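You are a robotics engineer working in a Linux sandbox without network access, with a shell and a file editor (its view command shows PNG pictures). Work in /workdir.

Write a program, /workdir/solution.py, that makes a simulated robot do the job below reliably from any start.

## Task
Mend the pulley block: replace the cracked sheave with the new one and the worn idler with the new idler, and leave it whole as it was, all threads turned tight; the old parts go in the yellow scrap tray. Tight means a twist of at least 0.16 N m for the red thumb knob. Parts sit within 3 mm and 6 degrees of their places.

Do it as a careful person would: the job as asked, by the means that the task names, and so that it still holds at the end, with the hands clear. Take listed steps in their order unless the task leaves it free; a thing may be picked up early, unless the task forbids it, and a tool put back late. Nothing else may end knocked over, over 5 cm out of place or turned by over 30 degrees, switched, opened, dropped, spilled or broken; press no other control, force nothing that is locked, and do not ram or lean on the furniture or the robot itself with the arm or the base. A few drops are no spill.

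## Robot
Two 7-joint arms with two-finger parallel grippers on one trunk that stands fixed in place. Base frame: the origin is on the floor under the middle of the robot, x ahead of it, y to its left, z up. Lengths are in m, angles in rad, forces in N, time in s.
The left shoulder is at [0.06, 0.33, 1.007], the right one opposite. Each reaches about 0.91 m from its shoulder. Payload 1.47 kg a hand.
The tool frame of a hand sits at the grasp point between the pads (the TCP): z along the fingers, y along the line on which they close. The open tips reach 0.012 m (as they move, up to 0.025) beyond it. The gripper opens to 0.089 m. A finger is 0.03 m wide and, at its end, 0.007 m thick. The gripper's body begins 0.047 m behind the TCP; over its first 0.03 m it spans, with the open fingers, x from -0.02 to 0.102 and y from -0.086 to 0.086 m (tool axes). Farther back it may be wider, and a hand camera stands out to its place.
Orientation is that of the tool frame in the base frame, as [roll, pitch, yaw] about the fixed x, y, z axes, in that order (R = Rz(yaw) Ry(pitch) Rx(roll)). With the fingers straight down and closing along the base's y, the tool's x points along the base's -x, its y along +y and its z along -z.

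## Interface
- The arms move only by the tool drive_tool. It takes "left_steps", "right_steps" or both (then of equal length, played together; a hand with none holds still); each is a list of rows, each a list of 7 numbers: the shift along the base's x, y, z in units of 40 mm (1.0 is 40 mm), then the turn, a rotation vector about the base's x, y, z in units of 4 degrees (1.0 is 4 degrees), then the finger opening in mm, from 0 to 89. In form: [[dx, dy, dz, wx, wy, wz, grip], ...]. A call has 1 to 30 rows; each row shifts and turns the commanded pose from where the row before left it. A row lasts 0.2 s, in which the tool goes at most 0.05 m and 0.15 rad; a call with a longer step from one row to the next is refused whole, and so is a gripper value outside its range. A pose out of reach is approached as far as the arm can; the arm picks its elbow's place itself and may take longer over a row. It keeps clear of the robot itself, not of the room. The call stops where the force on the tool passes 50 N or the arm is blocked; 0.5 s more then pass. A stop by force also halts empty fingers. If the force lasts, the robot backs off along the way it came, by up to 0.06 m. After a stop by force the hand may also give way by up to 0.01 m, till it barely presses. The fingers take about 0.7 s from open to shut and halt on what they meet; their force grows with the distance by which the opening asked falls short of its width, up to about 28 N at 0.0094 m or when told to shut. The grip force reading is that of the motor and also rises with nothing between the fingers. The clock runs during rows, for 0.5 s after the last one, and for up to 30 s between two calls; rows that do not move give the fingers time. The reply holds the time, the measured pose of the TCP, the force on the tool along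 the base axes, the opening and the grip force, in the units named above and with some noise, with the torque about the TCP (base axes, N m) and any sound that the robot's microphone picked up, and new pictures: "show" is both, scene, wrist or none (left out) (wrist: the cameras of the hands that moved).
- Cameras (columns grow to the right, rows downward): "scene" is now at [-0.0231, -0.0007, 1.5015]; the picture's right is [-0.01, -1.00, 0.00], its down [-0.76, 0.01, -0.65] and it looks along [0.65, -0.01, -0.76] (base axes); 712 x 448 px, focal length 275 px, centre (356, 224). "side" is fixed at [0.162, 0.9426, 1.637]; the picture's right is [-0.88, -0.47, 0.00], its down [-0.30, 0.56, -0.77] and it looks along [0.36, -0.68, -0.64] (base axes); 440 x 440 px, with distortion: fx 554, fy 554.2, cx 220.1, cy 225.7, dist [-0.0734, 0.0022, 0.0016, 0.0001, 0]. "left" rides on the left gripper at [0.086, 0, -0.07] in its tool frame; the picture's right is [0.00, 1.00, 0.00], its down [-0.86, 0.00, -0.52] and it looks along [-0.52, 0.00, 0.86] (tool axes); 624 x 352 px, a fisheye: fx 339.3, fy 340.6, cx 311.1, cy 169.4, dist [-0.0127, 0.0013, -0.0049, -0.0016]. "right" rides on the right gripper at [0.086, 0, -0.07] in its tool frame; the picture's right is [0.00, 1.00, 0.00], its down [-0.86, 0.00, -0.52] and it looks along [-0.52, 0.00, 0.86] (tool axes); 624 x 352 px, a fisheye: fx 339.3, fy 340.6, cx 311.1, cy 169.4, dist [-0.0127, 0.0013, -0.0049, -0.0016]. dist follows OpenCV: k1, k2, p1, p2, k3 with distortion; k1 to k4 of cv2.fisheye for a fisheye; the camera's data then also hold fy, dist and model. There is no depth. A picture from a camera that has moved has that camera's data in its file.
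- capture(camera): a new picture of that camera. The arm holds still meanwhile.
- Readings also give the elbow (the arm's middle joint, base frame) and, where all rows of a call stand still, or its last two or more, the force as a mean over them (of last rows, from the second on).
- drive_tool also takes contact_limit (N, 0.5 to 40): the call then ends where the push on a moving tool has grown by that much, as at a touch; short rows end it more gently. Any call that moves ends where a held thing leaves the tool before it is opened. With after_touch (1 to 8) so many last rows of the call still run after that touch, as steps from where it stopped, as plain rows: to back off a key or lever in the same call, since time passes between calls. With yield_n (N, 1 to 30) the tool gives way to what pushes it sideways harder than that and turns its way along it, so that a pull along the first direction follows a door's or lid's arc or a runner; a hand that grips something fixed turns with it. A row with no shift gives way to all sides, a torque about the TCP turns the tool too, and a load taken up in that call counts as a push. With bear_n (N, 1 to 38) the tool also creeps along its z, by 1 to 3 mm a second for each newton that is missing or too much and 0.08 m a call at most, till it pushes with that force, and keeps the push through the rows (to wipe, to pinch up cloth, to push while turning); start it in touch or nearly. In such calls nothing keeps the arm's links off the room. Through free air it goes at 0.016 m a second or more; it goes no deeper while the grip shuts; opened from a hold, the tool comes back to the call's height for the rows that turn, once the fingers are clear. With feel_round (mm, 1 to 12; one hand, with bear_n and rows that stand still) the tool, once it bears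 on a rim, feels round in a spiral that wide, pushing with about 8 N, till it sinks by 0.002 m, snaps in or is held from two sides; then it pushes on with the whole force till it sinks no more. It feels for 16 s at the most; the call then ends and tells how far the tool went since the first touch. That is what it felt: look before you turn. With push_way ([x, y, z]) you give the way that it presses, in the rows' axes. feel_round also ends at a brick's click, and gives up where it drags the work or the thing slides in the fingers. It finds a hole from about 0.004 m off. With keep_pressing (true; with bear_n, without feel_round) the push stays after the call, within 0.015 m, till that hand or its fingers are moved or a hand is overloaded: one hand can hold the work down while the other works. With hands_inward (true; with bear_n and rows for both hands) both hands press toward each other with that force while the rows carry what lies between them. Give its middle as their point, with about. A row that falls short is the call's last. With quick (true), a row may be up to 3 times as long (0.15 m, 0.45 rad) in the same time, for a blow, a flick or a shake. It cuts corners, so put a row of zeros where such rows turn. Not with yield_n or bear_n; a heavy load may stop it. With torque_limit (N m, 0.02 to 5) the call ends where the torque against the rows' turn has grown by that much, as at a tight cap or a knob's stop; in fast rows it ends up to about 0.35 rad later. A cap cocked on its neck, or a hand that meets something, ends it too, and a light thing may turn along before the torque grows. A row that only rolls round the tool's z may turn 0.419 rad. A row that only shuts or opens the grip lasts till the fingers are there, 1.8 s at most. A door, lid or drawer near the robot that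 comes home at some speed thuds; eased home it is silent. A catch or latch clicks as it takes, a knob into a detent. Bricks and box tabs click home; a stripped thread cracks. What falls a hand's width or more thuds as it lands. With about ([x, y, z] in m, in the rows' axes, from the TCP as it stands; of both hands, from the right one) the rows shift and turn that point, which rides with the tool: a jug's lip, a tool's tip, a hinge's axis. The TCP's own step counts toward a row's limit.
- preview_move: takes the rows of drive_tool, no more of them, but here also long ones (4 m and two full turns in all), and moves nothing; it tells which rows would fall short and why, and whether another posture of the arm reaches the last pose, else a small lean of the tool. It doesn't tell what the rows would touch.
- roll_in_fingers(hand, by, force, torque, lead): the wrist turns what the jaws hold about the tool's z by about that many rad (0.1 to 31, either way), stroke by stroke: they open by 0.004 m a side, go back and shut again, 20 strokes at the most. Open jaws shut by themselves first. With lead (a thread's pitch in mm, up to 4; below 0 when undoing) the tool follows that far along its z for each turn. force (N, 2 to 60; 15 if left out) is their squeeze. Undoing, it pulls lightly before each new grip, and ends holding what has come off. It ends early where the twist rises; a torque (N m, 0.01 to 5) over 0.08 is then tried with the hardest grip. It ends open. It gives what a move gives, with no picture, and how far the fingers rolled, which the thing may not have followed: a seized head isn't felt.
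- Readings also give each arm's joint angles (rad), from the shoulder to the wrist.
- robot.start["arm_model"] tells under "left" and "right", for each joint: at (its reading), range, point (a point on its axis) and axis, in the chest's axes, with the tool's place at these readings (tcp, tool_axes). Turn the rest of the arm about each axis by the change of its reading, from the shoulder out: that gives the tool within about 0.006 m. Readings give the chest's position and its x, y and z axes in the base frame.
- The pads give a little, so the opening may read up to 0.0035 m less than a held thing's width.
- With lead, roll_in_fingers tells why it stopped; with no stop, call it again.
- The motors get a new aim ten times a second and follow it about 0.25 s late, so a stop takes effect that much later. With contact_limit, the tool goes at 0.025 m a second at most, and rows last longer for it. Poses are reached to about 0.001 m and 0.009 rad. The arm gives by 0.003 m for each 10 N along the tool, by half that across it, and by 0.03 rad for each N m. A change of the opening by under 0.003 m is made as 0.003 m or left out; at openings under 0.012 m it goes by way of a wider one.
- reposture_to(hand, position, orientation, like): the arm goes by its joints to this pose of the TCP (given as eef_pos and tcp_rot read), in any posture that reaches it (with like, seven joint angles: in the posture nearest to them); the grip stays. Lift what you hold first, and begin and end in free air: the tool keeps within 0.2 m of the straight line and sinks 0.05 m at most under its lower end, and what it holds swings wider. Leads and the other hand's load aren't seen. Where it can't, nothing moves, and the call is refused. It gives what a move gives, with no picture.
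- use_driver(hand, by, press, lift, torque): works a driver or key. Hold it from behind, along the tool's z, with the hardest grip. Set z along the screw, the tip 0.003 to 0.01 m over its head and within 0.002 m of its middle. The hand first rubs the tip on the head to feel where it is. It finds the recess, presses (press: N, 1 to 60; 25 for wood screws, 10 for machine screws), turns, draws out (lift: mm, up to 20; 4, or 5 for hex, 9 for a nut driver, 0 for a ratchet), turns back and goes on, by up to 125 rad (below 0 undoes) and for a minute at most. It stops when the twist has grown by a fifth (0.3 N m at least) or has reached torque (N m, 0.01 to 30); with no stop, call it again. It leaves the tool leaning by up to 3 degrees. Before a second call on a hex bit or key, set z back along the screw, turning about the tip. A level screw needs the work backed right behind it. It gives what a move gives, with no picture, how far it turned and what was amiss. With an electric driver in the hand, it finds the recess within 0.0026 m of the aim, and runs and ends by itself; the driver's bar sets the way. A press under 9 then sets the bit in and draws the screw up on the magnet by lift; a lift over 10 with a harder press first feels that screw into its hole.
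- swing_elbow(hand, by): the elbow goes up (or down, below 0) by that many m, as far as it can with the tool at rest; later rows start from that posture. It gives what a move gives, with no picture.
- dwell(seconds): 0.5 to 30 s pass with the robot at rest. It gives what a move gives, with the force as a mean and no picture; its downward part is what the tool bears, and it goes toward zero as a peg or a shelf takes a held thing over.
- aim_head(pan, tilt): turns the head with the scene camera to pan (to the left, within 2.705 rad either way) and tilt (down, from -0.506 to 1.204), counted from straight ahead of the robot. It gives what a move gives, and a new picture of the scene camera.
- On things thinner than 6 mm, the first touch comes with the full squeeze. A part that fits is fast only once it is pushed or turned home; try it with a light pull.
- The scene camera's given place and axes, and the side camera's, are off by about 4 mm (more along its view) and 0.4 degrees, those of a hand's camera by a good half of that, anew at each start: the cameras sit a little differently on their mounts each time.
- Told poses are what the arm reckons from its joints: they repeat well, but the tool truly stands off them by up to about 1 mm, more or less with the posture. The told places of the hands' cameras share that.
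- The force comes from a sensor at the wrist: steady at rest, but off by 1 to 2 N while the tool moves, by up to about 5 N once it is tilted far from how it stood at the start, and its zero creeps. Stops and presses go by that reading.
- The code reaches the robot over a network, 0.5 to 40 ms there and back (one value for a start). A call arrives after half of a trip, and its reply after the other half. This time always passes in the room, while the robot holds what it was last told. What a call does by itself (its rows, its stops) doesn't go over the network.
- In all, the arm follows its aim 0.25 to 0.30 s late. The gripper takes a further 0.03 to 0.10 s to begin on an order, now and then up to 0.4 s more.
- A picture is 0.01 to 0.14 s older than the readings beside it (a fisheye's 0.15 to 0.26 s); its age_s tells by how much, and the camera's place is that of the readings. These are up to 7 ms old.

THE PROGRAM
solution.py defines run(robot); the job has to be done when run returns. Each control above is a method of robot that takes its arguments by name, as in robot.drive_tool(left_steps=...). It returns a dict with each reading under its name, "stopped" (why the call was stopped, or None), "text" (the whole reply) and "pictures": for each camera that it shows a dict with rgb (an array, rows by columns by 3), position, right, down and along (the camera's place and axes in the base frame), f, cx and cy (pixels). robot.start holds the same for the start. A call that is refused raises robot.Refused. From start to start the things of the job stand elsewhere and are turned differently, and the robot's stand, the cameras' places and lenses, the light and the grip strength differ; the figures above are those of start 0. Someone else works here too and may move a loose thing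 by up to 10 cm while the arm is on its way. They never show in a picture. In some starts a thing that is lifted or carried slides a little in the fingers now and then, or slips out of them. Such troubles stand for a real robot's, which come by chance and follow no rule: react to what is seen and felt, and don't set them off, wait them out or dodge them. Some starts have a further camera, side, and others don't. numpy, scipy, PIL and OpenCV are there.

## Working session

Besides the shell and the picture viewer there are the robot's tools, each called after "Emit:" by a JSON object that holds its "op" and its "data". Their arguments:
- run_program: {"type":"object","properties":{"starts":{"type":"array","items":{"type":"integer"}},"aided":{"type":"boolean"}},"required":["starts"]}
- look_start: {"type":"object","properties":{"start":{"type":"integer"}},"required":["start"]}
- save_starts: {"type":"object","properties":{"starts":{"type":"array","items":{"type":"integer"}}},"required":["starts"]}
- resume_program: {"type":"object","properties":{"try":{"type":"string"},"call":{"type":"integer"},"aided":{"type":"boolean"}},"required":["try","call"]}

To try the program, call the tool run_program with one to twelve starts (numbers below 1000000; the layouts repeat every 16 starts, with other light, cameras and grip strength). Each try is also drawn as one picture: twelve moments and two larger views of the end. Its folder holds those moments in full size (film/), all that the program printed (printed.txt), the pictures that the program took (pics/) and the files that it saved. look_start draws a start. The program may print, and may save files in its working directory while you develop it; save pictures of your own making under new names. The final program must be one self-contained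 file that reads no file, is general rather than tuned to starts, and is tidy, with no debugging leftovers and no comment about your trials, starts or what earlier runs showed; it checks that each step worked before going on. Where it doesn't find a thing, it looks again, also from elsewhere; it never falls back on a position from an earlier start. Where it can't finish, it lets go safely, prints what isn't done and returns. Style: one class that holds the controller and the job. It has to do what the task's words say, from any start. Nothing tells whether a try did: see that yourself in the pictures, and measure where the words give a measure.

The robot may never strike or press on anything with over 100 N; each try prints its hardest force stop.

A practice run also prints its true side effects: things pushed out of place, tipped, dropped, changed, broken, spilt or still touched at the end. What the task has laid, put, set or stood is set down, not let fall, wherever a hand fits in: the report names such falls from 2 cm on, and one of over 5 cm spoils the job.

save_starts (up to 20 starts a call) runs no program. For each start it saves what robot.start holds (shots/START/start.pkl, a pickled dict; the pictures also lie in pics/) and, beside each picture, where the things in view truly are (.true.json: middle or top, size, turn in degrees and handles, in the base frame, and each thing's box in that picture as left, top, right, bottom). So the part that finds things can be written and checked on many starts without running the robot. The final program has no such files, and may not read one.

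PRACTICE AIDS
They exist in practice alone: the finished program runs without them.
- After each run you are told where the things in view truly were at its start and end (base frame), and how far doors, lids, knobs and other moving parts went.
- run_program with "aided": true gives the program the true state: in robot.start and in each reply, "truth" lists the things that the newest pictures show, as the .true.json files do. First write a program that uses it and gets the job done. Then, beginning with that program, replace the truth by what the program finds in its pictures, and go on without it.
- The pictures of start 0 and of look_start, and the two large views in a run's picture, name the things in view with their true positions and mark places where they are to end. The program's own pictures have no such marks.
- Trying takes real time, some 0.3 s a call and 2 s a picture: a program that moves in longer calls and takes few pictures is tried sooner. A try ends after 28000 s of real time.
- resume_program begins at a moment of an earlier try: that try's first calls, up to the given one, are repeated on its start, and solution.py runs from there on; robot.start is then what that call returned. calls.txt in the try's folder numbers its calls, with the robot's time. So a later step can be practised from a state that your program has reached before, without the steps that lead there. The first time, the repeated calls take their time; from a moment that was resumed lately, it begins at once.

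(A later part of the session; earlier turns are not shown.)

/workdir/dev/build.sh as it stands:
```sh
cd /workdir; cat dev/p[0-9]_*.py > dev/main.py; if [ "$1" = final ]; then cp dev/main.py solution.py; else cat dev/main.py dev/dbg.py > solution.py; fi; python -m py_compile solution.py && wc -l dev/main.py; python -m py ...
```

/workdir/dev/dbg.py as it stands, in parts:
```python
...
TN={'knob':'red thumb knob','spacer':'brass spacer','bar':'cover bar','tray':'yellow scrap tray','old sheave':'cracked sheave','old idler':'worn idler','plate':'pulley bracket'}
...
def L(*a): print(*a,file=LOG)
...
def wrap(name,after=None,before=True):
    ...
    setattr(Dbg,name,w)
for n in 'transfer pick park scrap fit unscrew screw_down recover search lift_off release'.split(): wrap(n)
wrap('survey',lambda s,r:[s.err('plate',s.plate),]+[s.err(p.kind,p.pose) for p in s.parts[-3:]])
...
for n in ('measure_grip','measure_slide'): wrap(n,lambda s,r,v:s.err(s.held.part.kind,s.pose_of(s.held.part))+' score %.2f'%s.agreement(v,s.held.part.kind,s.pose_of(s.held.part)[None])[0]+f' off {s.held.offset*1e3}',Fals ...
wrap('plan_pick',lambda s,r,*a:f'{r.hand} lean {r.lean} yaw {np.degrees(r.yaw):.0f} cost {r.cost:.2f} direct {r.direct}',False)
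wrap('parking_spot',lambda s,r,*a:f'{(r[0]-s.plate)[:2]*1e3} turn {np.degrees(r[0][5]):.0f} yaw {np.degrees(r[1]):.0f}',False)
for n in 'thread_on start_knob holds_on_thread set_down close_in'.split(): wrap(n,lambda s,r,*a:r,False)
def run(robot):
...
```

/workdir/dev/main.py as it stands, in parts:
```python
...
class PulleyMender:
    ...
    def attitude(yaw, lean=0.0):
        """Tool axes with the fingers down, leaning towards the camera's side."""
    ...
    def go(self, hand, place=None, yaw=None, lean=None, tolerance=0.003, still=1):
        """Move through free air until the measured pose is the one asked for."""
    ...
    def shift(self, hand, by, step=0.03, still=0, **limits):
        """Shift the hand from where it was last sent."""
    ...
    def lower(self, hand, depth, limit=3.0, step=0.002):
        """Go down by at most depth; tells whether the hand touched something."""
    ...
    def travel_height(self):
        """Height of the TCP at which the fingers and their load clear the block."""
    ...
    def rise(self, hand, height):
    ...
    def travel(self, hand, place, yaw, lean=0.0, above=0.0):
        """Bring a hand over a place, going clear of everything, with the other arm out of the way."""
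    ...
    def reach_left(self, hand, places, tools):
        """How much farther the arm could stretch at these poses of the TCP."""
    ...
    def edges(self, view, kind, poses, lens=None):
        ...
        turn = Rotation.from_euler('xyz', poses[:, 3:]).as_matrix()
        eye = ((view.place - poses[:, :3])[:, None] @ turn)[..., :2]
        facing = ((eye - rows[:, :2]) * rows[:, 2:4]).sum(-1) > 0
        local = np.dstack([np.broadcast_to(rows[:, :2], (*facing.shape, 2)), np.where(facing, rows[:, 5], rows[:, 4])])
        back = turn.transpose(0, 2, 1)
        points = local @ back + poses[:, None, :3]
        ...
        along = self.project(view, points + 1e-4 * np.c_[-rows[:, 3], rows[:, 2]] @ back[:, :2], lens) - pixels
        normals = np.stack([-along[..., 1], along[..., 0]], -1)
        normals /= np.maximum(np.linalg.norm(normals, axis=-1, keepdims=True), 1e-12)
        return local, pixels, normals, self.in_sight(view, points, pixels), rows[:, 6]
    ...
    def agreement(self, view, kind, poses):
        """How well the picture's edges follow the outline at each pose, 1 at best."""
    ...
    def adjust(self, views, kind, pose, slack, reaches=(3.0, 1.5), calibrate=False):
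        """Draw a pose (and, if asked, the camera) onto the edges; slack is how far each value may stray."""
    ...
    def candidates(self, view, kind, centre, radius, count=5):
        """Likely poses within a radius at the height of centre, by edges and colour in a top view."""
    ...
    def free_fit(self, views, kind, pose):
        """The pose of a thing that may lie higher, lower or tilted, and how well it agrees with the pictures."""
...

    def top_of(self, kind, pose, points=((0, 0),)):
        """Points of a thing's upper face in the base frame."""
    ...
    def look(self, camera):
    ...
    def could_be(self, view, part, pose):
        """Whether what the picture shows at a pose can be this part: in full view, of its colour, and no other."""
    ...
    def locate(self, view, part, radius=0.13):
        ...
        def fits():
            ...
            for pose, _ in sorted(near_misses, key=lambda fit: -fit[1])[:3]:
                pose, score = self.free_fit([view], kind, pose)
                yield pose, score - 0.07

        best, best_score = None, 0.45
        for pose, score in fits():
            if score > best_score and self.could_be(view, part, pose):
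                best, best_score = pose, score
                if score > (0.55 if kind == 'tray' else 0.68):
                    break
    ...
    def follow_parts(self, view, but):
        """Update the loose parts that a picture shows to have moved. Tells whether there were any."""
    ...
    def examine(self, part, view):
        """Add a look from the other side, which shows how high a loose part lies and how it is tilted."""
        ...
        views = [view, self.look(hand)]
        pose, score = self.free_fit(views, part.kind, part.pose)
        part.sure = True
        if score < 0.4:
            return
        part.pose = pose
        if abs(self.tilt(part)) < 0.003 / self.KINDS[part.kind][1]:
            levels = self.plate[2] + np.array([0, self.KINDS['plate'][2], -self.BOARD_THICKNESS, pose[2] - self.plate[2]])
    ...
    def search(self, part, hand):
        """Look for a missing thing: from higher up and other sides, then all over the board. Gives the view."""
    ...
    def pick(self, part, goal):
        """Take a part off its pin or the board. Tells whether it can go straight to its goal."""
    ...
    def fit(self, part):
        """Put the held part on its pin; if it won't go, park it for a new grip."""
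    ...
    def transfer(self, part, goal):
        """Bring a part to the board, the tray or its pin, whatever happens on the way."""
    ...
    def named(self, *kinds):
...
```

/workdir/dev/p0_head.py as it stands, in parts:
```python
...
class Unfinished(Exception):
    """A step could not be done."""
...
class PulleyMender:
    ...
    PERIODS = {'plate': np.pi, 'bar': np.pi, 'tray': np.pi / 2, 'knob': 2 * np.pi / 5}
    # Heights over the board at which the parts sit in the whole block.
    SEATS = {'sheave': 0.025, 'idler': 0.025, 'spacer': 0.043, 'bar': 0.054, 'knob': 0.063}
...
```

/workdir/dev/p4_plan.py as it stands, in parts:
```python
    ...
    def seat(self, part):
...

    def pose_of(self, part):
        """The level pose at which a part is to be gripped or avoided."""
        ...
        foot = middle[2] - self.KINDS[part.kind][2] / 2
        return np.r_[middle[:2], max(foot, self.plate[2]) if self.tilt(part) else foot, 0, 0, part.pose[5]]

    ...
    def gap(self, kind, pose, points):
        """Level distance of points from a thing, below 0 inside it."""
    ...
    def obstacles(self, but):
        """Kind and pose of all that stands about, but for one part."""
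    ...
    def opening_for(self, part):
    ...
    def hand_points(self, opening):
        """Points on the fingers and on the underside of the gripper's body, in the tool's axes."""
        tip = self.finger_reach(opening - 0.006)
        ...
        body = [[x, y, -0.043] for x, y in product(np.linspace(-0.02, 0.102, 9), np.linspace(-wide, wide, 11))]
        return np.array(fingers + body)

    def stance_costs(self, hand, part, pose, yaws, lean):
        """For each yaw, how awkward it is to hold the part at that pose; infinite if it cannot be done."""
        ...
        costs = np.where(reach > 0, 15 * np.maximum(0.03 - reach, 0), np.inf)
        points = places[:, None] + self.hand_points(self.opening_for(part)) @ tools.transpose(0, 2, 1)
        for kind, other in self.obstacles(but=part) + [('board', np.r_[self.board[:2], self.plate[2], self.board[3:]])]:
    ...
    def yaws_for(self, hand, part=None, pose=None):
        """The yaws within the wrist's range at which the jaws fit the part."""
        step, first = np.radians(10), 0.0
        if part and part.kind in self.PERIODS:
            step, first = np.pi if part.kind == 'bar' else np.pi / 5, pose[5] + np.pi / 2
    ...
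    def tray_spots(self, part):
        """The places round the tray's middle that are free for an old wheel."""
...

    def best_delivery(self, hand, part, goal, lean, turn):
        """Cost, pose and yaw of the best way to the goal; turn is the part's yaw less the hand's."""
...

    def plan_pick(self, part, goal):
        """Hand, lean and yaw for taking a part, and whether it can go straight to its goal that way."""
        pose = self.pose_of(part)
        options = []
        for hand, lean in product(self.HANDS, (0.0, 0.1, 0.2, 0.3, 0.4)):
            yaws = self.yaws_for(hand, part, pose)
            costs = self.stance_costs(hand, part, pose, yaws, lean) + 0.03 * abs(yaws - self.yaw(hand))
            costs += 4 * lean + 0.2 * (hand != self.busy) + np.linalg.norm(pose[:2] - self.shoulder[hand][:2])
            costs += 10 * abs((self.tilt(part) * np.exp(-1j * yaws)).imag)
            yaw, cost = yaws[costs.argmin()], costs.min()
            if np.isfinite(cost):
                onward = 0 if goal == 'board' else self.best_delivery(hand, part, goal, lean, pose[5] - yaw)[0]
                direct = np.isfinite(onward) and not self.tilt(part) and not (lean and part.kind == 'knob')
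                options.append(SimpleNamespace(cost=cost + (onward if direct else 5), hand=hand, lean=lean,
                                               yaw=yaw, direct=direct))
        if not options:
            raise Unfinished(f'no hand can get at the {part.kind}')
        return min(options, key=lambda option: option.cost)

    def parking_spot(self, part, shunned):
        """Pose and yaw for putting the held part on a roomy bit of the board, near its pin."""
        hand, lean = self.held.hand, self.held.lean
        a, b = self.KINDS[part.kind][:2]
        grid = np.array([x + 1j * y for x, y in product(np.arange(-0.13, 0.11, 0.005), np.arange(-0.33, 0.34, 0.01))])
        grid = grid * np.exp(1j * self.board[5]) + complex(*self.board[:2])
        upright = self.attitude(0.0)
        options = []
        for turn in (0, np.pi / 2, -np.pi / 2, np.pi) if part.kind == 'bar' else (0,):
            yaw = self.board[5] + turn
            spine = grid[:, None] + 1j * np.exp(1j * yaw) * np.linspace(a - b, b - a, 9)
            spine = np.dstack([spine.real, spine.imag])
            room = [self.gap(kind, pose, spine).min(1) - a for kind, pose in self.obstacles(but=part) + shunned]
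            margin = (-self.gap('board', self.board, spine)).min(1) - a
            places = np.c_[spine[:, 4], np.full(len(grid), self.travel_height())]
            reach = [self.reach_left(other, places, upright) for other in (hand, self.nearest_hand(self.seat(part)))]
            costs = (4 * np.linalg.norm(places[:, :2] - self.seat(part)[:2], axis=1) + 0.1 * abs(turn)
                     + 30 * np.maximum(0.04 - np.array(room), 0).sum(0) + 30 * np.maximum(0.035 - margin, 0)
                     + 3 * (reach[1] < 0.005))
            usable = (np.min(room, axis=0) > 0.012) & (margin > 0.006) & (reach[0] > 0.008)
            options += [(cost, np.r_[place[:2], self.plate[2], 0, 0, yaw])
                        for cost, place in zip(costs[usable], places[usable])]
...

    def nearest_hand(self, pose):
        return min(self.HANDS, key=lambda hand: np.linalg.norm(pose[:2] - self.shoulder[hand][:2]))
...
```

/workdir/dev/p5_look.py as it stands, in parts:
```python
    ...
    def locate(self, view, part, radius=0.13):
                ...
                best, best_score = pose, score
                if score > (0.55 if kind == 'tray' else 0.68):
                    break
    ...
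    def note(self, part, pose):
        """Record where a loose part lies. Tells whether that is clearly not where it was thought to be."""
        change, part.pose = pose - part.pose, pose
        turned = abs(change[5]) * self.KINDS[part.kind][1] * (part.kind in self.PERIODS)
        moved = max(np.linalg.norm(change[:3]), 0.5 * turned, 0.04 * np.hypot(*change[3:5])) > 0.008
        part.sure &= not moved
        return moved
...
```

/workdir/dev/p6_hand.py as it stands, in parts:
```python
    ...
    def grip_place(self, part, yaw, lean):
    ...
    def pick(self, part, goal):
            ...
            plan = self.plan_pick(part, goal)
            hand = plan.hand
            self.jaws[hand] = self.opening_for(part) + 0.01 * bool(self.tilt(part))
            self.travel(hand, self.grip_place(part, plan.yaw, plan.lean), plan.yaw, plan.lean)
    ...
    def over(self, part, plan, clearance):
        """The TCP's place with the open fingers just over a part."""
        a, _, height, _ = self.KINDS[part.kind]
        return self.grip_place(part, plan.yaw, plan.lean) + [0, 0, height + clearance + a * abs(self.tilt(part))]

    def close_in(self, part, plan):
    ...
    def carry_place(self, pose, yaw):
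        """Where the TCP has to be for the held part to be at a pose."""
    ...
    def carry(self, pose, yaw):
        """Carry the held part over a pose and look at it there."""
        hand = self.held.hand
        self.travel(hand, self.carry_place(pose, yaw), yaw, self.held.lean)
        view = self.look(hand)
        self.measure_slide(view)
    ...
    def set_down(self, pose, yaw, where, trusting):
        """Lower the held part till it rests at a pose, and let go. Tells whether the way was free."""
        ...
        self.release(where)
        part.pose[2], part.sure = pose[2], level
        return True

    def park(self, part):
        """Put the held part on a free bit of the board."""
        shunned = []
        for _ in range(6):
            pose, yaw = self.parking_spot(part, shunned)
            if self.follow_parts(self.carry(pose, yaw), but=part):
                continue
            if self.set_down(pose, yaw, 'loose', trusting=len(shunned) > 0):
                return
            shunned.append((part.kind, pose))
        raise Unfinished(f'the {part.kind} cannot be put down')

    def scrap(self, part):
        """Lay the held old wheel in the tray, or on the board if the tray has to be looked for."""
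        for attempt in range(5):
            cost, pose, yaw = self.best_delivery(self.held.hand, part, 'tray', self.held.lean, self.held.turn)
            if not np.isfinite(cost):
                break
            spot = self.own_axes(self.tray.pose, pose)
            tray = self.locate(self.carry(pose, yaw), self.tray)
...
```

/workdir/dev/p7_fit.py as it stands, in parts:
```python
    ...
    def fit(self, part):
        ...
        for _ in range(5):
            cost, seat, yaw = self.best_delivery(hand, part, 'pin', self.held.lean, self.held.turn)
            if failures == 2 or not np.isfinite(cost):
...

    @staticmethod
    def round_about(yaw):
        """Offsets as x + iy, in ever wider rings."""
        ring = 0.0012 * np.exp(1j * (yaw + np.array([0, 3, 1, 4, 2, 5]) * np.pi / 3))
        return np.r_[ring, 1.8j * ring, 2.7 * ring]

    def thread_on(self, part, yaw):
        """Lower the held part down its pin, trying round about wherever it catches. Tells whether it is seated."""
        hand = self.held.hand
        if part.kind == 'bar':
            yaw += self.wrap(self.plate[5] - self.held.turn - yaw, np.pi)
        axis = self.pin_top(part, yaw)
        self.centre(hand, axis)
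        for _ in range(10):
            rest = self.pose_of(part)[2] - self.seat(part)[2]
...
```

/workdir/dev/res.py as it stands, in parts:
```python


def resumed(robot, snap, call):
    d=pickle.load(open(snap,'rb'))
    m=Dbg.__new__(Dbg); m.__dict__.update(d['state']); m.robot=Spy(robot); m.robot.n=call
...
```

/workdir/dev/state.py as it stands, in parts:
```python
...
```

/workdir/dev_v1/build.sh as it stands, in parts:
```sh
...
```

View /workdir/runs/016_start8/film.png

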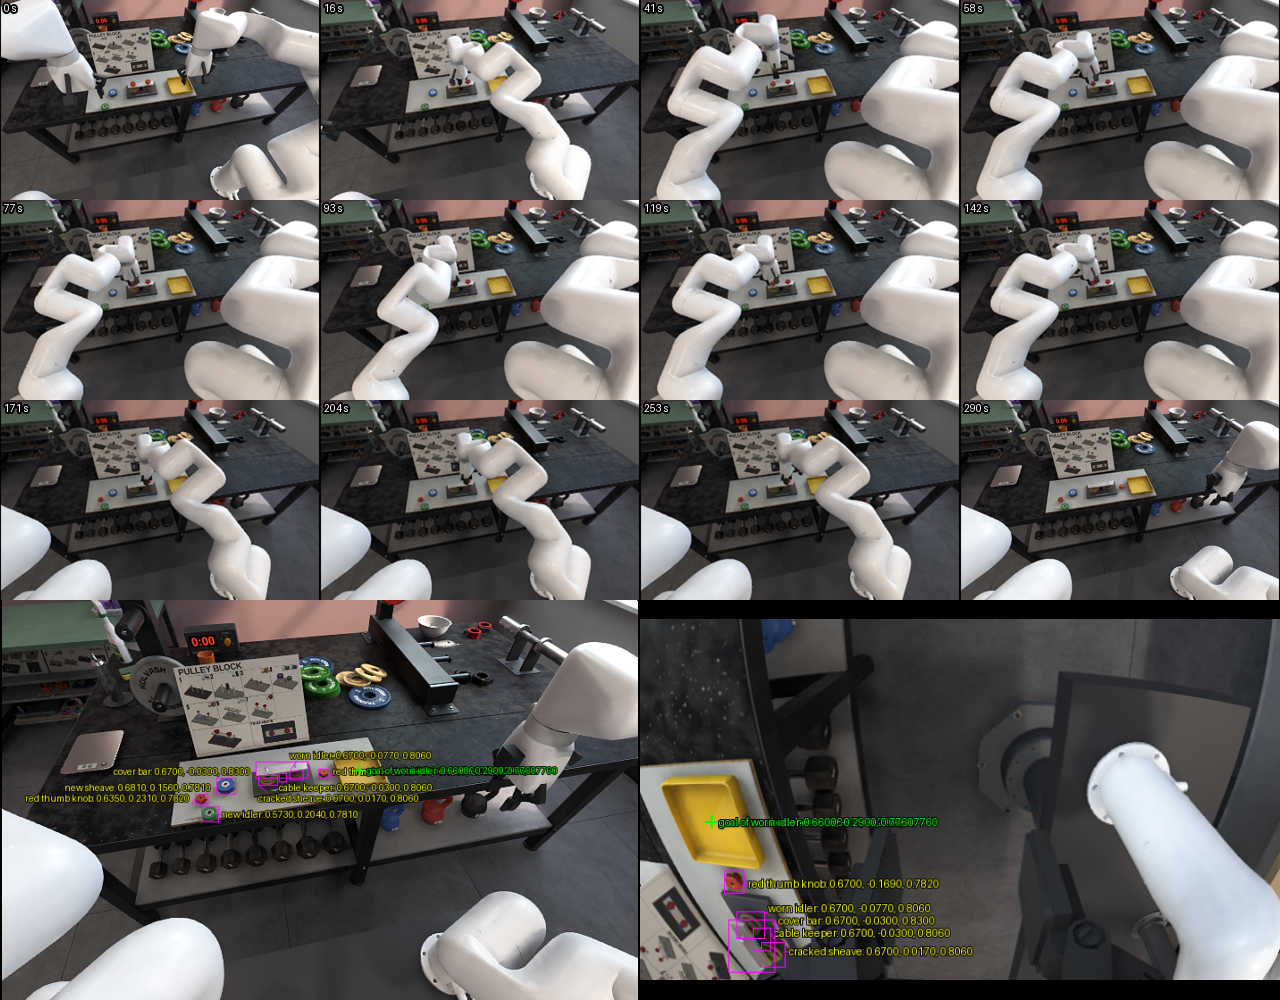

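```bash
cd /workdir; cp -r dev dev_v2; cat > /tmp/ed.py <<'E'
def sub(f,a,b):
    f='/workdir/dev/'+f
    s=open(f).read(); assert s.count(a)==1,(f,a,s.count(a)); open(f,'w').write(s.replace(a,b))
def between(f,a,z,b):
    f='/workdir/dev/'+f
    s=open(f).read(); i=s.index(a); j=s.index(z,i) if z else len(s); open(f,'w').write(s[:i]+b+s[j:])
E
cp /tmp/ed.py dev/ed.py; cd dev; python3 - <<'E'
from ed import *
# ---- planning
between('p4_plan.py','    def plan_pick(','    def nearest_hand(','''    def plan_pick(self, part, goal):
        """Hand, lean and yaw for taking a part, and whether it can go straight to its goal; None if hemmed in."""
        pose, tilt = self.pose_of(part), self.tilt(part)
        options = []
        for hand, lean in product(self.HANDS, (0.0, 0.1, 0.2, 0.3, 0.4)):
            yaws = self.yaws_for(hand, part, pose)
            costs = self.stance_costs(hand, part, pose, yaws, lean) + 0.03 * abs(yaws - self.yaw(hand))
            costs += 4 * lean + 0.2 * (hand != self.busy) + np.linalg.norm(pose[:2] - self.shoulder[hand][:2])
            askew = np.sin(abs(tilt)) * np.exp(1j * (np.angle(tilt) - yaws))
            costs += 10 * abs(askew.imag) + 10 * self.toppled(part) * np.maximum(askew.real, 0)
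            options.append(SimpleNamespace(cost=costs.min(), hand=hand, lean=lean, yaw=yaws[costs.argmin()]))
        best = None
        for plan in sorted(options, key=lambda option: option.cost):
            if plan.cost >= (best.cost if best else np.inf):
                break
            grip = (plan.hand, part, plan.lean, pose[5] - plan.yaw)
            fit_for_goal = goal == 'board' or not (tilt or (plan.lean and part.kind == 'knob'))
            onward = self.best_delivery(*grip, goal)[0] if fit_for_goal else np.inf
            plan.direct = np.isfinite(onward)
            plan.cost += onward if plan.direct else 5 + self.best_delivery(*grip, 'board')[0]
            if plan.cost < (best.cost if best else np.inf):
                best = plan
        return best

    def room(self, part, middles, yaw, shunned=()):
        """With a part's middle at each x + iy: its gaps to all other things, and to the board's edge."""
        a, b = self.KINDS[part.kind][:2]
        spine = middles[:, None] + 1j * np.exp(1j * yaw) * np.linspace(a - b, b - a, 1 if a == b else 9)
        spine = np.dstack([spine.real, spine.imag])
        gaps = [self.gap(kind, pose, spine).min(1) - a for kind, pose in [*self.obstacles(but=part), *shunned]]
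        return np.array(gaps), (-self.gap('board', self.board, spine)).min(1) - a

    def parking_spots(self, hand, part, shunned):
        """Roomy places on the board within reach, near the part's pin, with their costs and the best first."""
        grid = np.array([x + 1j * y for x, y in product(np.arange(-0.13, 0.11, 0.005), np.arange(-0.33, 0.34, 0.01))])
        grid = grid * np.exp(1j * self.board[5]) + complex(*self.board[:2])
        places = np.c_[grid.real, grid.imag, np.full(len(grid), self.travel_height())]
        own, other = (self.reach_left(arm, places, self.attitude(0.0)) for arm in (hand, self.nearest_hand(self.seat(part))))
        spots = []
        for turn in (0, np.pi / 2, -np.pi / 2, np.pi) if part.kind == 'bar' else (0,):
            yaw = self.board[5] + turn
            gaps, margin = self.room(part, grid, yaw, shunned)
            costs = (4 * np.linalg.norm(places[:, :2] - self.seat(part)[:2], axis=1) + 0.1 * abs(turn)
                     + 30 * np.maximum(0.04 - gaps, 0).sum(0) + 30 * np.maximum(0.035 - margin, 0)
                     + 3 * (other < 0.005) + 5 * (gaps.min(0) < 0.012) + 5 * (margin < 0.006))
            usable = (gaps.min(0) > 0.005) & (margin > -0.003) & (own > 0.008)
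            spots += [(cost, np.r_[place[:2], self.plate[2], 0, 0, yaw]) for cost, place in zip(costs[usable], places[usable])]
        return sorted(spots, key=lambda spot: spot[0])[:400]

''')
between('p4_plan.py','    def best_delivery(','    def plan_pick(','''    def best_delivery(self, hand, part, lean, turn, goal, shunned=()):
        """Cost, pose and yaw of the best way to the goal; turn is the part's yaw less the hand's."""
        if goal == 'board':
            spots = self.parking_spots(hand, part, shunned)
        else:
            spots = [(0.0, pose) for pose in (self.tray_spots(part) if goal == 'tray' else [self.seat(part)])]
        best = (np.inf, None, None)
        for cost, pose in spots:
            if cost >= best[0]:
                break
            yaws = self.yaws_for(hand)
            if part.kind == 'bar':
                yaws = self.middle_yaw[hand] + self.wrap(np.array([pose[5] - turn]) - self.middle_yaw[hand])
            costs = cost + self.stance_costs(hand, part, pose, yaws, lean) + 0.04 * abs(yaws - self.yaw(hand))
            costs[abs(yaws - self.middle_yaw[hand]) > 2.7] = np.inf
            if goal == 'pin':
                costs += 0.15 * (1 + part.side * np.sin(yaws - pose[5]))
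            if costs.min() < best[0]:
                best = (costs.min(), pose, yaws[costs.argmin()])
        return best

''')
between('p4_plan.py','    @staticmethod\n    def tilt(','    def pose_of(','''    @staticmethod
    def tilt(part):
        """Which way and by what angle a part leans, as x + iy."""
        x, y, z = Rotation.from_euler('xyz', part.pose[3:]).apply([0, 0, 1])
        return np.arctan2(np.hypot(x, y), z) * np.exp(1j * np.arctan2(y, x))

    def toppled(self, part):
        return part.kind in self.TOPPLED and abs(self.tilt(part)) > 0.6

    def extra_height(self, part):
        """How much higher a part stands for being tilted."""
        return self.KINDS[part.kind][0] * min(abs(self.tilt(part)), 1)

''')
sub('p4_plan.py','''        return np.r_[middle[:2], max(foot, self.plate[2]) if self.tilt(part) else foot, 0, 0, part.pose[5]]''','''        if self.tilt(part):
            foot = max(foot - 0.005 * self.toppled(part), self.plate[2])
        return np.r_[middle[:2], foot, 0, 0, part.pose[5]]''')
sub('p4_plan.py','''        return np.array(fingers + body)''','''        back = [[-0.042, y, z] for y, z in product(np.linspace(-0.04, 0.04, 5), np.linspace(-0.2, -0.08, 7))]
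        return np.array(fingers + body + back)''')
sub('p4_plan.py',"on the underside of the gripper's body, in","on the gripper's body, in")
sub('p4_plan.py','''        points = places[:, None] + self.hand_points''','''        outwards = np.angle(complex(*(pose[:2] - self.shoulder[hand][:2])))
        costs += 40 * (lean > 0.5) * (1 + np.cos(yaws - outwards))
        points = places[:, None] + self.hand_points''')
sub('p4_plan.py','if part and part.kind in self.PERIODS:','if part and part.kind in self.PERIODS and not self.toppled(part):')
sub('p0_head.py','''    # Heights over the board at which''','''    # How the small parts lie when they have fallen over: tilt and height of the middle.
    TOPPLED = {'knob': ((0.86, 0.0135), (np.pi / 2, 0.0145), (np.pi, 0.0105)), 'spacer': ((np.pi / 2, 0.01),)}
    # Heights over the board at which''')
# ---- hands
sub('p6_hand.py','''            hand = plan.hand
            self.jaws[hand] = self.opening_for(part) + 0.01''','''            if plan is None:
                self.drag_clear(part)
                continue
            hand = plan.hand
            self.jaws[hand] = self.opening_for(part) + 0.01''')
sub('p6_hand.py','''        a, _, height, _ = self.KINDS[part.kind]
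        return self.grip_place(part, plan.yaw, plan.lean) + [0, 0, height + clearance + a * abs(self.tilt(part))]
''','''        height = self.KINDS[part.kind][2] + self.extra_height(part)
        return self.grip_place(part, plan.yaw, plan.lean) + [0, 0, height + clearance]

    def drag_clear(self, part):
        """Draw a hemmed-in part towards open board with the shut fingers on its top."""
        pose, hand = self.pose_of(part), self.nearest_hand(part.pose)
        top = pose[:3] + [0, 0, self.KINDS[part.kind][2] + self.extra_height(part) + self.finger_reach(0)]
        if part.where == 'pin' or self.reach_left(hand, top + [0, 0, 0.1], self.attitude(0.0)) < 0:
            raise Unfinished(f'no hand can get at the {part.kind}')
        ways = 0.025 * np.exp(2j * np.pi * np.arange(16) / 16)
        gaps, margin = self.room(part, complex(*pose[:2]) + ways, pose[5])
        way = ways[np.argmax(np.minimum(gaps, 0.025).sum(0) + 3 * np.minimum(margin, 0))]
        self.jaws[hand] = 0.0
        self.travel(hand, top, min(self.yaws_for(hand, part, pose), key=lambda yaw: abs(yaw - self.middle_yaw[hand])))
        if self.lower(hand, self.position(hand)[2] - top[2] + 0.012, step=0.003):
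            self.shift(hand, [way.real, way.imag, 0], 0.002, bear_n=4.0)
        self.rise(hand, self.travel_height())
        part.sure = False
''')
sub('p6_hand.py','''        a, _, height, _ = self.KINDS[part.kind]
        allowed = 0.005 + a * abs(self.tilt(part)) + height * trusting
''','''        allowed = 0.005 + self.extra_height(part) + self.KINDS[part.kind][2] * trusting
''')
sub('p6_hand.py','''        part.pose[2], part.sure = pose[2], level
''','''        part.pose[2], part.sure = pose[2], level
        if self.lean(hand) > 0.5:
            self.go(hand, lean=0.0)
''')
between('p6_hand.py','    def park(','    def scrap(','''    def park(self, part):
        """Put the held part on a free bit of the board; a toppled one is tipped towards upright on the way."""
        held, shunned = self.held, []
        if self.toppled(part) and held.lean < 0.5:
            held.lean += 1.3 - held.lean if abs(self.tilt(part)) > 2 else 0.8
            down = np.array([-np.sin(held.lean), 0, np.cos(held.lean)])
            held.offset = held.offset - [0, 0, self.KINDS[part.kind][2] / 2] + 0.017 * down
        for _ in range(6):
            cost, pose, yaw = self.best_delivery(held.hand, part, held.lean, held.turn, 'board', shunned)
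            if not np.isfinite(cost):
                break
            if self.follow_parts(self.carry(pose, yaw), but=part):
                continue
            if self.set_down(pose, yaw, 'loose', trusting=len(shunned) > 0):
                return
            shunned.append((part.kind, pose))
        raise Unfinished(f'the {part.kind} cannot be put down')

''')
sub('p6_hand.py','''        self.travel(hand, self.carry_place(pose, yaw), yaw, self.held.lean)
''','''        if self.held.lean > 0.5:
            self.travel(hand, pose, yaw)
        self.travel(hand, self.carry_place(pose, yaw), yaw, self.held.lean)
''')
sub('p6_hand.py',"self.best_delivery(self.held.hand, part, 'tray', self.held.lean, self.held.turn)","self.best_delivery(self.held.hand, part, self.held.lean, self.held.turn, 'tray')")
sub('p7_fit.py',"self.best_delivery(hand, part, 'pin', self.held.lean, self.held.turn)","self.best_delivery(hand, part, self.held.lean, self.held.turn, 'pin')")
sub('dbg.py',"lambda s,r,*a:f'{r.hand} lean","lambda s,r,*a:r and f'{r.hand} lean")
between('dbg.py',"wrap('parking_spot'","for n in 'thread_on","wrap('carry',lambda s,r,p,y:f'{(p-s.plate)[:2]*1e3} turn {np.degrees(p[5]):.0f} yaw {np.degrees(y):.0f} lean {s.held.lean}',False)\n")
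sub('dbg.py',"lift_off release'","lift_off release drag_clear'")
E
cd ..; sh dev/build.sh; cat dev/off.py; grep -n -A3 'park knob' runs/016_start9/log.txt | head -5 | cut -c1-150
```

```text
1421 dev/main.py
# offline harness
import os,pickle,glob,numpy as np,cv2,time
np.set_printoptions(precision=2,suppress=True,linewidth=220)
src=''.join(open(f).read() for f in sorted(glob.glob('/workdir/dev/p[0-9]_*.py')))
exec(src)
class Off(PulleyMender):
    def __init__(s): s.lens={'left':np.zeros(10),'right':np.zeros(10)}; s.readings={}
    def position(s,h): return np.array(s.readings[h+'_eef_pos'])
    def rotation(s,h): return Rotation.from_euler('xyz',s.readings[h+'_tcp_rot']).as_matrix()
    def width(s,h): return s.readings[h+'_grip_width']
    def finger_reach(s,w): return np.interp(w*1000,[0,10,20,34,46,58,70,89],[24.4,25.1,25.3,24.7,23.2,21.4,18.7,12.1])/1000
    def load(s,f,state=True):
        d=pickle.load(open(f,'rb')); s.readings=d; p=d['pic']
        if 'png' in d: p['rgb']=cv2.imdecode(d['png'],1)
        if state and 'state' in d: vars(s).update(d['state'])
        h=None if p.get('dist') is None else min(('left','right'),key=lambda h:np.linalg.norm(s.position(h)-p['position']))
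        v=s.make_view(p,h); v.truth=d.get('truth'); v.name=f; v.d=d; return v
    def draw(s,v,items,sc=2):
        im=cv2.resize(np.clip(v.rgb,0,255).astype(np.uint8)[...,::-1],None,fx=sc,fy=sc,interpolation=cv2.INTER_CUBIC)
        for k,p in items:
            _,px,n,seen,_=s.edges(v,k,np.array(p,float)[None])
            for q,o in zip(px[0],seen[0]): cv2.circle(im,tuple(int(t) for t in np.round(((q+.5)*sc-.5)*16)),12,(0,255,255) if o else (255,0,255),-1,cv2.LINE_AA,4)
        cv2.putText(im,'/'.join(v.name.split('/')[-2:]),(4,14),0,0.45,(0,255,255),1)
        return im
def grid(ims,cols,out='pics/m.png'):
    H=max(i.shape[0] for i in ims);W=max(i.shape[1] for i in ims)
    ims=[cv2.copyMakeBorder(i,0,H-i.shape[0],0,W-i.shape[1],0) for i in ims]
    while len(ims)%cols: ims.append(np.zeros_like(ims[0]))
    cv2.imwrite(out,np.vstack([np.hstack(ims[r:r+cols]) for r in range(0,len(ims),cols)]))
def true(v,name,near=None):
    ts=[t for t in v.truth if t['name']==name]
    if not ts: return None
    near=v.tcp[:2] if near is None else near
    t=min(ts,key=lambda t:np.hypot(*(np.array(t['centre'][:2])-near)))
    return np.r_[t['centre'][:2],t['foot_top_z'][0],0,0,np.radians(t['yaw']+90)]
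125:  park knob t159
126-  > parking_spot [-26.2 161.4] turn -0 yaw 320
127-    #102 t161 l n8 d[-26.4 115.4   0. ] w-22 g0 -> [595.2 181.9 900.1] F [0.3 0.1 0.2] Tz -0.01 W32.8 J [ 1.3  0.9 -1.4  2.1] 
128-    #103 look left carry
--
```

```bash
cd /workdir/dev; python3 - <<'E'
from ed import *
sub('p2_vision.py','''        eye = ((view.place - poses[:, :3])[:, None] @ turn)[..., :2]
        facing = ((eye - rows[:, :2]) * rows[:, 2:4]).sum(-1) > 0
        local = np.dstack([np.broadcast_to(rows[:, :2], (*facing.shape, 2)), np.where(facing, rows[:, 5], rows[:, 4])])
''','''        eye = (view.place - poses[:, :3])[:, None] @ turn
        facing = ((eye[..., :2] - rows[:, :2]) * rows[:, 2:4]).sum(-1) > 0
        from_below = eye[..., 2] < 0
        heights = np.where(facing ^ from_below, rows[:, 5], rows[:, 4])
        heights[from_below & (rows[:, 4] == rows[:, 5])] = 0
        local = np.dstack([np.broadcast_to(rows[:, :2], (*facing.shape, 2)), heights])
''')
sub('p2_vision.py','''        normals = np.stack([-along[..., 1], along[..., 0]], -1)
''','''        normals = np.stack([-along[..., 1], along[..., 0]], -1) * np.where(from_below, -1, 1)[..., None]
''')
sub('p3_find.py','''    def top_of(''','''    def toppled_fit(self, views, kind, place):
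        """The pose of a thing that has fallen over near a place, and how well it agrees with the pictures."""
        spins = np.arange(0, self.PERIODS.get(kind, 0.1), 0.21)
        lies = np.array([[spin, tilt, way, height] for (tilt, height), spin, way in
                         product(self.TOPPLED[kind], spins, np.arange(24) * np.pi / 12) if tilt < 3 or way == 0])
        turns = Rotation.from_euler('zxz', lies[:, :3])
        feet = place[:3] + np.outer(lies[:, 3], [0, 0, 1]) - turns.apply([0, 0, self.KINDS[kind][2] / 2])
        shifts = np.array(list(product(*[np.arange(-4, 5) * 0.002] * 2, *[[0]] * 4)))
        poses = (np.c_[feet, turns.as_euler('xyz')][:, None] + shifts).reshape(-1, 6)
        pose = poses[np.argmax(sum(self.agreement(view, kind, poses) for view in views))]
        pose = self.adjust(views, kind, pose, [0.003, 0.003, 0.001, 0.1, 0.1, 0.1])
        return pose, np.mean([self.agreement(view, kind, pose[None])[0] for view in views])

    def top_of(''')
sub('p5_look.py','''                pose, score = self.free_fit([view], kind, pose)
                yield pose, score - 0.07
''','''                pose, score = self.free_fit([view], kind, pose)
                yield pose, score - 0.07
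            if kind in self.TOPPLED:
                for spot in self.candidates(view, kind, np.r_[part.pose[:2], self.plate[2]], radius, 3):
                    if self.could_be(view, part, spot):
                        pose, score = self.toppled_fit([view], kind, spot)
                        yield pose, score - 0.07
''')
sub('p5_look.py','''        pose, score = self.free_fit(views, part.kind, part.pose)
        part.sure = True
''','''        pose, score = self.free_fit(views, part.kind, part.pose)
        if part.kind in self.TOPPLED and score < 0.75:
            fallen = self.toppled_fit(views, part.kind, np.r_[self.pose_of(part)[:2], self.plate[2]])
            pose, score = max((pose, score), fallen, key=lambda fit: fit[1])
        part.sure = True
''')
E
cd ..; sh dev/build.sh; cat > dev/e22.py <<'E'
def run(robot):
    m=resumed(robot,'/workdir/runs/016_start9/snap_0103.pkl',103)
    part=m.held.part
    def show(tag):
        m.look('scene'); t=min([t for t in m.robot.truth if t['name']=='red thumb knob'],key=lambda t:t['centre'][2])
        print(tag,t['centre'],t['tilt'],'believed',np.degrees(abs(m.tilt(part))),'t',m.readings['time']); L('SHOW',tag,t)
    try:
        part.pose[3]=0.8; m.park(part); part.pose[3]=0; show('first')
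        for k in range(3):
            real=m.tilt
            m.examine(part,m.search(part,'left')); show('seen')
            if abs(real(part))>2: break
            m.tilt=lambda p:-real(p)
            m.pick(part,'board')
            if abs(real(part))>1.2: part.pose[3:5]=3,0
            m.park(part); del m.tilt; show('worse')
        m.transfer(part,'board'); show('end')
    except Exception: print(traceback.format_exc()[-500:])
E
cat dev/main.py dev/dbg.py dev/res.py dev/e22.py > solution.py
```

```text
1445 dev/main.py
```

Emit:
{"op": "resume_program", "data": {"try": "016_start9", "call": 103, "aided": true}}

```text
start 9: the program ran to its end; ended at 189 s after 20 calls; force stops 0; side effects: none; picture: runs/017_start9/film.png
truly, at the start (base frame, m): new sheave middle [0.553, 0.36, 0.781], turned -9.0 degrees; new idler middle [0.69, 0.192, 0.781], turned -121.0 degrees; cable keeper middle [0.62, 0.02, 0.806], turned -90.0 degrees; cover bar middle [0.62, 0.02, 0.83], turned -90.0 degrees; red thumb knob middle [0.62, 0.067, 0.845], turned -90.0 degrees; red thumb knob middle [0.62, -0.027, 0.845], turned -90.0 degrees; cracked sheave middle [0.62, 0.067, 0.806], turned -90.0 degrees; worn idler middle [0.62, -0.027, 0.806], turned -90.0 degrees; scrap top [0.61, -0.24, 0.776], turned -90.0 degrees; pulley bracket middle [0.62, 0.02, 0.809], turned -90.0 degrees; yellow scrap tray middle [0.61, -0.24, 0.784], turned -90.0 degrees; pulley board middle [0.65, 0.02, 0.766], turned -90.0 degrees
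truly, at the end (base frame, m): new sheave middle [0.553, 0.36, 0.781], turned -9.0 degrees; new idler middle [0.69, 0.192, 0.781], turned -121.0 degrees; cable keeper middle [0.62, 0.02, 0.806], turned -90.0 degrees; cover bar middle [0.62, 0.02, 0.83], turned -90.0 degrees; red thumb knob middle [0.578, 0.178, 0.786], turned -122.0 degrees; red thumb knob middle [0.62, -0.027, 0.845], turned -90.0 degrees; cracked sheave middle [0.62, 0.067, 0.806], turned -90.0 degrees; worn idler middle [0.62, -0.027, 0.806], turned -90.0 degrees; scrap top [0.61, -0.24, 0.776], turned -90.0 degrees; pulley bracket middle [0.62, 0.02, 0.809], turned -90.0 degrees; pulley board middle [0.65, 0.02, 0.766], turned -90.0 degrees; pulley block leaflet middle [0.918, 0.101, 0.893], turned -89.0 degrees; yellow scrap tray middle [0.61, -0.24, 0.784], turned -90.0 degrees
first [0.578, 0.178, 0.786] 52 believed 0.0 t 177.8
seen [0.578, 0.178, 0.786] 52 believed 51.68414167467998 t 185.0
lution.py", line 1529, in run
    m.pick(part,'board')
    ~~~~~~^^^^^^^^^^^^^^
  File "solution.py", line 1485, in w
    try: r=g(s,*a,**k)
           ~^^^^^^^^^^
  File "solution.py", line 1042, in pick
    view = self.look(hand)
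  File "solution.py", line 1472, in look
    pickle.dump(d,open(f'snap_{s.robot.n:04d}.pkl','wb')); L(f'    #{s.robot.n} look',cam,d['stack'][-1])
    ~~~~~~~~~~~^^^^^^^^^^^^^^^^^^^^^^^^^^^^^^^^^^^^^^^^^^
AttributeError: Can't get local object 'run.<locals>.<lambda>'
```

```bash
cd /workdir; python3 - <<'E'
s=open('dev/e22.py').read()
s=s.replace("def run(robot):","Dbg.flip=1\nDbg.tilt=lambda s,p: s.flip*PulleyMender.tilt(p)\ndef run(robot):").replace("m.tilt=lambda p:-real(p)","m.flip=-1").replace("del m.tilt","m.flip=1")
open('dev/e22.py','w').write(s)
E
cat dev/main.py dev/dbg.py dev/res.py dev/e22.py > solution.py
```

```text
(no output)
```

Emit:
{"op": "resume_program", "data": {"try": "016_start9", "call": 103, "aided": true}}

```text
start 9: the program ran to its end; ended at 404 s after 159 calls; force stops 0; side effects: none; picture: runs/018_start9/film.png
truly, at the start (base frame, m): new sheave middle [0.553, 0.36, 0.781], turned -9.0 degrees; new idler middle [0.69, 0.192, 0.781], turned -121.0 degrees; cable keeper middle [0.62, 0.02, 0.806], turned -90.0 degrees; cover bar middle [0.62, 0.02, 0.83], turned -90.0 degrees; red thumb knob middle [0.62, 0.067, 0.845], turned -90.0 degrees; red thumb knob middle [0.62, -0.027, 0.845], turned -90.0 degrees; cracked sheave middle [0.62, 0.067, 0.806], turned -90.0 degrees; worn idler middle [0.62, -0.027, 0.806], turned -90.0 degrees; scrap top [0.61, -0.24, 0.776], turned -90.0 degrees; pulley bracket middle [0.62, 0.02, 0.809], turned -90.0 degrees; yellow scrap tray middle [0.61, -0.24, 0.784], turned -90.0 degrees; pulley board middle [0.65, 0.02, 0.766], turned -90.0 degrees
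truly, at the end (base frame, m): new sheave middle [0.553, 0.36, 0.781], turned -9.0 degrees; new idler middle [0.69, 0.192, 0.781], turned -121.0 degrees; cable keeper middle [0.62, 0.02, 0.806], turned -90.0 degrees; cover bar middle [0.62, 0.02, 0.83], turned -90.0 degrees; red thumb knob middle [0.594, 0.181, 0.782], turned -104.0 degrees; red thumb knob middle [0.62, -0.027, 0.845], turned -90.0 degrees; cracked sheave middle [0.62, 0.067, 0.806], turned -90.0 degrees; worn idler middle [0.62, -0.027, 0.806], turned -90.0 degrees; scrap top [0.61, -0.24, 0.776], turned -90.0 degrees; pulley bracket middle [0.62, 0.02, 0.809], turned -90.0 degrees; pulley board middle [0.65, 0.02, 0.766], turned -90.0 degrees; pulley block leaflet middle [0.918, 0.101, 0.893], turned -89.0 degrees; yellow scrap tray middle [0.61, -0.24, 0.784], turned -90.0 degrees
first [0.578, 0.178, 0.786] 52 believed 0.0 t 177.7
seen [0.578, 0.178, 0.786] 52 believed 50.86518971087642 t 184.9
worse [0.579, 0.179, 0.788] 90 believed 0.0 t 297.7
seen [0.579, 0.179, 0.788] 90 believed 88.49023348629584 t 305.2
worse [0.573, 0.183, 0.782] 180 believed 0.0 t 340.5
seen [0.573, 0.183, 0.782] 180 believed 179.12668648665618 t 346.6
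end [0.594, 0.181, 0.782] 0 believed 0.0 t 403.7
```

```bash
cd /workdir; cat runs/018_start9/printed.txt | head -20; grep -v '^    #' runs/018_start9/log.txt | grep -v -E 'locate (new|knob None)|measure_|release|lift_off' | cut -c1-150 | head -70
```

```text
first [0.578, 0.178, 0.786] 52 believed 0.0 t 177.7
seen [0.578, 0.178, 0.786] 52 believed 50.86518971087642 t 184.9
worse [0.579, 0.179, 0.788] 90 believed 0.0 t 297.7
seen [0.579, 0.179, 0.788] 90 believed 88.49023348629584 t 305.2
worse [0.573, 0.183, 0.782] 180 believed 0.0 t 340.5
seen [0.573, 0.183, 0.782] 180 believed 179.12668648665618 t 346.6
end [0.594, 0.181, 0.782] 0 believed 0.0 t 403.7
  park knob t161
  > carry [-41.2 161.4] turn -0 yaw 160 lean 0.8
  > set_down True
SHOW first {'name': 'red thumb knob', 'centre': [0.578, 0.178, 0.786], 'size': [0.034, 0.033, 0.021], 'yaw': -122.0, 'tilt': 52, 'foot_top_z': [0.761,
  search knob left t178
  > locate knob at [585.3 176.  779. ] rpy[ 49.  -11.2 -87.8] ERR [ 7.3 -2.  18. ] tyaw -32.0 tilt 52 score 0.62
  > examine knob at [586.1 176.3 780.4] rpy[ 49.4 -14.2 -86.4] ERR [ 8.1 -1.7 19.4] tyaw -32.0 tilt 52 sure True
SHOW seen {'name': 'red thumb knob', 'centre': [0.578, 0.178, 0.786], 'size': [0.034, 0.033, 0.021], 'yaw': -122.0, 'tilt': 52, 'foot_top_z': [0.761, 
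  pick knob board t185
  > plan_pick left lean 0.0 yaw 170 cost 1.31 direct True
  > locate knob at [586.2 176.5 780.4] rpy[ 49.4 -14.2 -86. ] ERR [ 8.2 -1.5 19.4] tyaw -32.0 tilt 52 score 0.61
  search knob left t193
  > locate knob at [586.1 175.5 778.8] rpy[ 51.  -13.8 -87. ] ERR [ 8.1 -2.5 17.8] tyaw -32.0 tilt 52 score 0.78
  > examine knob at [586.  176.6 780.4] rpy[ 50.  -12.2 -86.5] ERR [ 8.  -1.4 19.4] tyaw -32.0 tilt 52 sure True
  > plan_pick left lean 0.0 yaw 170 cost 1.53 direct True
  > locate knob at [586.  176.2 780.4] rpy[ 50.  -12.2 -87.8] ERR [ 8.  -1.8 19.4] tyaw -32.0 tilt 52 score 0.50
  search knob left t216
  > locate knob at [585.8 177.  779.3] rpy[ 24.4 -45.6 -37.9] ERR [ 7.8 -1.  18.3] tyaw -32.0 tilt 52 score 0.53
  > examine knob at [586.  176.1 779.7] rpy[ 49.9 -14.4 -86.6] ERR [ 8.  -1.9 18.7] tyaw -32.0 tilt 52 sure True
  > plan_pick left lean 0.0 yaw 170 cost 1.30 direct True
  > locate knob at [586.1 176.2 779.7] rpy[ 49.9 -14.4 -86.4] ERR [ 8.1 -1.8 18.7] tyaw -32.0 tilt 52 score 0.57
  search knob left t235
  > locate knob at [585.8 176.8 779.3] rpy[ 24.2 -45.8 -37.8] ERR [ 7.8 -1.2 18.3] tyaw -32.0 tilt 52 score 0.55
  > examine knob at [586.1 176.3 780. ] rpy[ 49.6 -15.3 -86.2] ERR [ 8.1 -1.7 19. ] tyaw -32.0 tilt 52 sure True
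  > plan_pick left lean 0.0 yaw 170 cost 1.24 direct True
  > locate knob at [586.1 176.2 780. ] rpy[ 49.6 -15.3 -85.1] ERR [ 8.1 -1.8 19. ] tyaw -32.0 tilt 52 score 0.61
  search knob left t254
  > locate knob at [585.5 176.3 778.8] rpy[ 47.6 -16.  -84.8] ERR [ 7.5 -1.7 17.8] tyaw -32.0 tilt 52 score 0.55
  > examine knob at [586.2 176.4 780.2] rpy[ 48.8 -14.6 -85.8] ERR [ 8.2 -1.6 19.2] tyaw -32.0 tilt 52 sure True
  > plan_pick left lean 0.0 yaw 170 cost 1.31 direct True
  > locate knob at [586.  176.4 780.2] rpy[ 48.8 -14.6 -85.3] ERR [ 8.  -1.6 19.2] tyaw -32.0 tilt 52 score 0.58
  > locate knob at [585.  177.1 779. ] rpy[ 45.1 -24.5 -79.7] ERR [ 7.  -0.9 18. ] tyaw -32.0 tilt 52 score 0.53
  > close_in True
  park knob t282
  > carry [-41.2 161.4] turn -0 yaw 160 lean 0.8
  > set_down True
SHOW worse {'name': 'red thumb knob', 'centre': [0.579, 0.179, 0.788], 'size': [0.034, 0.033, 0.021], 'yaw': -111.0, 'tilt': 90, 'foot_top_z': [0.765,
  search knob left t298
  > locate knob at [588.3 174.5 786.5] rpy[  92.   -19.5 -111.1] ERR [ 9.3 -4.5 21.5] tyaw -21.0 tilt 90 score 0.59
  > examine knob at [589.3 174.6 789.1] rpy[  88.4  -17.8 -110.7] ERR [10.3 -4.4 24.1] tyaw -21.0 tilt 90 sure True
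SHOW seen {'name': 'red thumb knob', 'centre': [0.579, 0.179, 0.788], 'size': [0.034, 0.033, 0.021], 'yaw': -111.0, 'tilt': 90, 'foot_top_z': [0.765, 
  pick knob board t305
  > plan_pick left lean 0.0 yaw 160 cost 1.68 direct True
  > locate knob at [589.4 174.6 789.1] rpy[  88.4  -17.8 -110.6] ERR [10.4 -4.4 24.1] tyaw -21.0 tilt 90 score 0.65
  > locate knob at [589.4 174.6 789.1] rpy[  88.4  -17.8 -110.4] ERR [10.4 -4.4 24.1] tyaw -21.0 tilt 90 score 0.63
  > close_in True
  park knob t324
  > carry [-41.2 161.4] turn -0 yaw 160 lean 1.3
  > set_down True
SHOW worse {'name': 'red thumb knob', 'centre': [0.573, 0.183, 0.782], 'size': [0.034, 0.033, 0.021], 'yaw': -76.0, 'tilt': 180, 'foot_top_z': [0.772,
  search knob left t340
  > locate knob at [570.6 182.8 753.8] rpy[ -5.1 -14.3  13.1] ERR [ -2.4  -0.2 -18.2] tyaw 14.0 tilt 180 score 0.82
  > examine knob at [572.9 182.3 793.8] rpy[180.9  -0.1 -57.8] ERR [-0.1 -0.7 21.8] tyaw 14.0 tilt 180 sure True
SHOW seen {'name': 'red thumb knob', 'centre': [0.573, 0.183, 0.782], 'size': [0.034, 0.033, 0.021], 'yaw': -76.0, 'tilt': 180, 'foot_top_z': [0.772, 
== transfer knob board t347
  pick knob board t347
  > plan_pick left lean 0.0 yaw 210 cost 1.11 direct True
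  > locate knob at [573.2 182.4 793.8] rpy[180.9  -0.1 -58.8] ERR [ 0.2 -0.6 21.8] tyaw 14.0 tilt 180 score 0.91
  > locate knob at [573.2 182.7 793.8] rpy[180.9  -0.1 -58.1] ERR [ 0.2 -0.3 21.8] tyaw 14.0 tilt 180 score 0.91
  > close_in True
  park knob t361
  > carry [-41.2 161.4] turn -0 yaw 160 lean 1.3
  > set_down True
  pick knob board t378
  search knob left t378
  > locate knob at [555.  195.2 772. ] rpy[   0.     0.  -123.7] ERR [ 0.  -0.8  0. ] tyaw -16.0 tilt 0 score 0.84
  > examine knob at [555.3 195.4 772. ] rpy[   0.     0.  -121.4] ERR [ 0.3 -0.6  0. ] tyaw -16.0 tilt 0 sure True
  > plan_pick left lean 0.0 yaw 41 cost 0.99 direct True
  > locate knob at [555.6 195.3 772. ] rpy[   0.     0.  -123.3] ERR [ 0.6 -0.7  0. ] tyaw -16.0 tilt 0 score 0.88
  > locate knob at [555.3 195.3 772. ] rpy[   0.     0.  -123.9] ERR [ 0.3 -0.7  0. ] tyaw -16.0 tilt 0 score 0.89
```

```bash
cd /workdir/dev; python3 - <<'E'
from ed import *
sub('p5_look.py',"if score > (0.55 if kind == 'tray' else 0.68):","if score > (0.52 if kind == 'tray' or self.toppled(part) else 0.68):")
between('p5_look.py',"        change, part.pose = pose - part.pose, pose\n","        part.sure &= not moved","""        axes = Rotation.from_euler('xyz', [part.pose[3:], pose[3:]]).apply([0, 0, 1])
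        change, part.pose = pose - part.pose, pose
        turned = abs(change[5]) * self.KINDS[part.kind][1] * (part.kind in self.PERIODS and not self.toppled(part))
        moved = max(np.linalg.norm(change[:3]), 0.5 * turned, 0.03 * np.linalg.norm(axes[1] - axes[0])) > 0.008
""")
E
cd ..; sh dev/build.sh; grep -n -A4 'park spacer' runs/016_start9/log.txt | grep look | head -2; python3 dev/state.py 016_start9 205 | cut -c1-100
```

```text
1446 dev/main.py
269-    #200 look left carry
296-    #214 look left carryTraceback (most recent call last):
  File "/workdir/dev/state.py", line 4, in <module>
    m.load(f); print(f,'plate',m.plate[:3]*1e3,'board',m.board[:3]*1e3)
    ~~~~~~^^^
  File "/workdir/dev/off.py", line 13, in load
    d=pickle.load(open(f,'rb')); s.readings=d; p=d['pic']
                  ~~~~^^^^^^^^
FileNotFoundError: [Errno 2] No such file or directory: 'runs/016_start9/snap_0205.pkl'
```

```bash
cd /workdir; cat > dev/e23.py <<'E'
def run(robot):
    m=resumed(robot,'/workdir/runs/016_start9/snap_0200.pkl',200)
    part=m.held.part
    def show(tag,p):
        m.look('scene' if p.kind!='spacer' else m.busy); ts=[t for t in m.robot.truth if t['name']==TN.get(p.kind,p.kind)]
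        t=min(ts,key=lambda t:np.linalg.norm(np.array(t['centre'])-p.pose[:3])) if ts else {'centre':None,'tilt':None}
        print(tag,p.kind,t['centre'],t['tilt'],'believed %.0f'%np.degrees(abs(m.tilt(p))),'t',m.readings['time'])
    try:
        part.pose[3]=3; m.park(part); part.pose[3]=0; show('first',part)
        m.transfer(part,'board'); show('end',part)
        for p in [part]+m.named('bar','new idler')+m.named('knob')[:1]:
            show('before',p); m.drag_clear(p); show('after',p)
    except Exception: print(traceback.format_exc()[-500:])
E
cat dev/main.py dev/dbg.py dev/res.py dev/e23.py > solution.py
```

```text
(no output)
```

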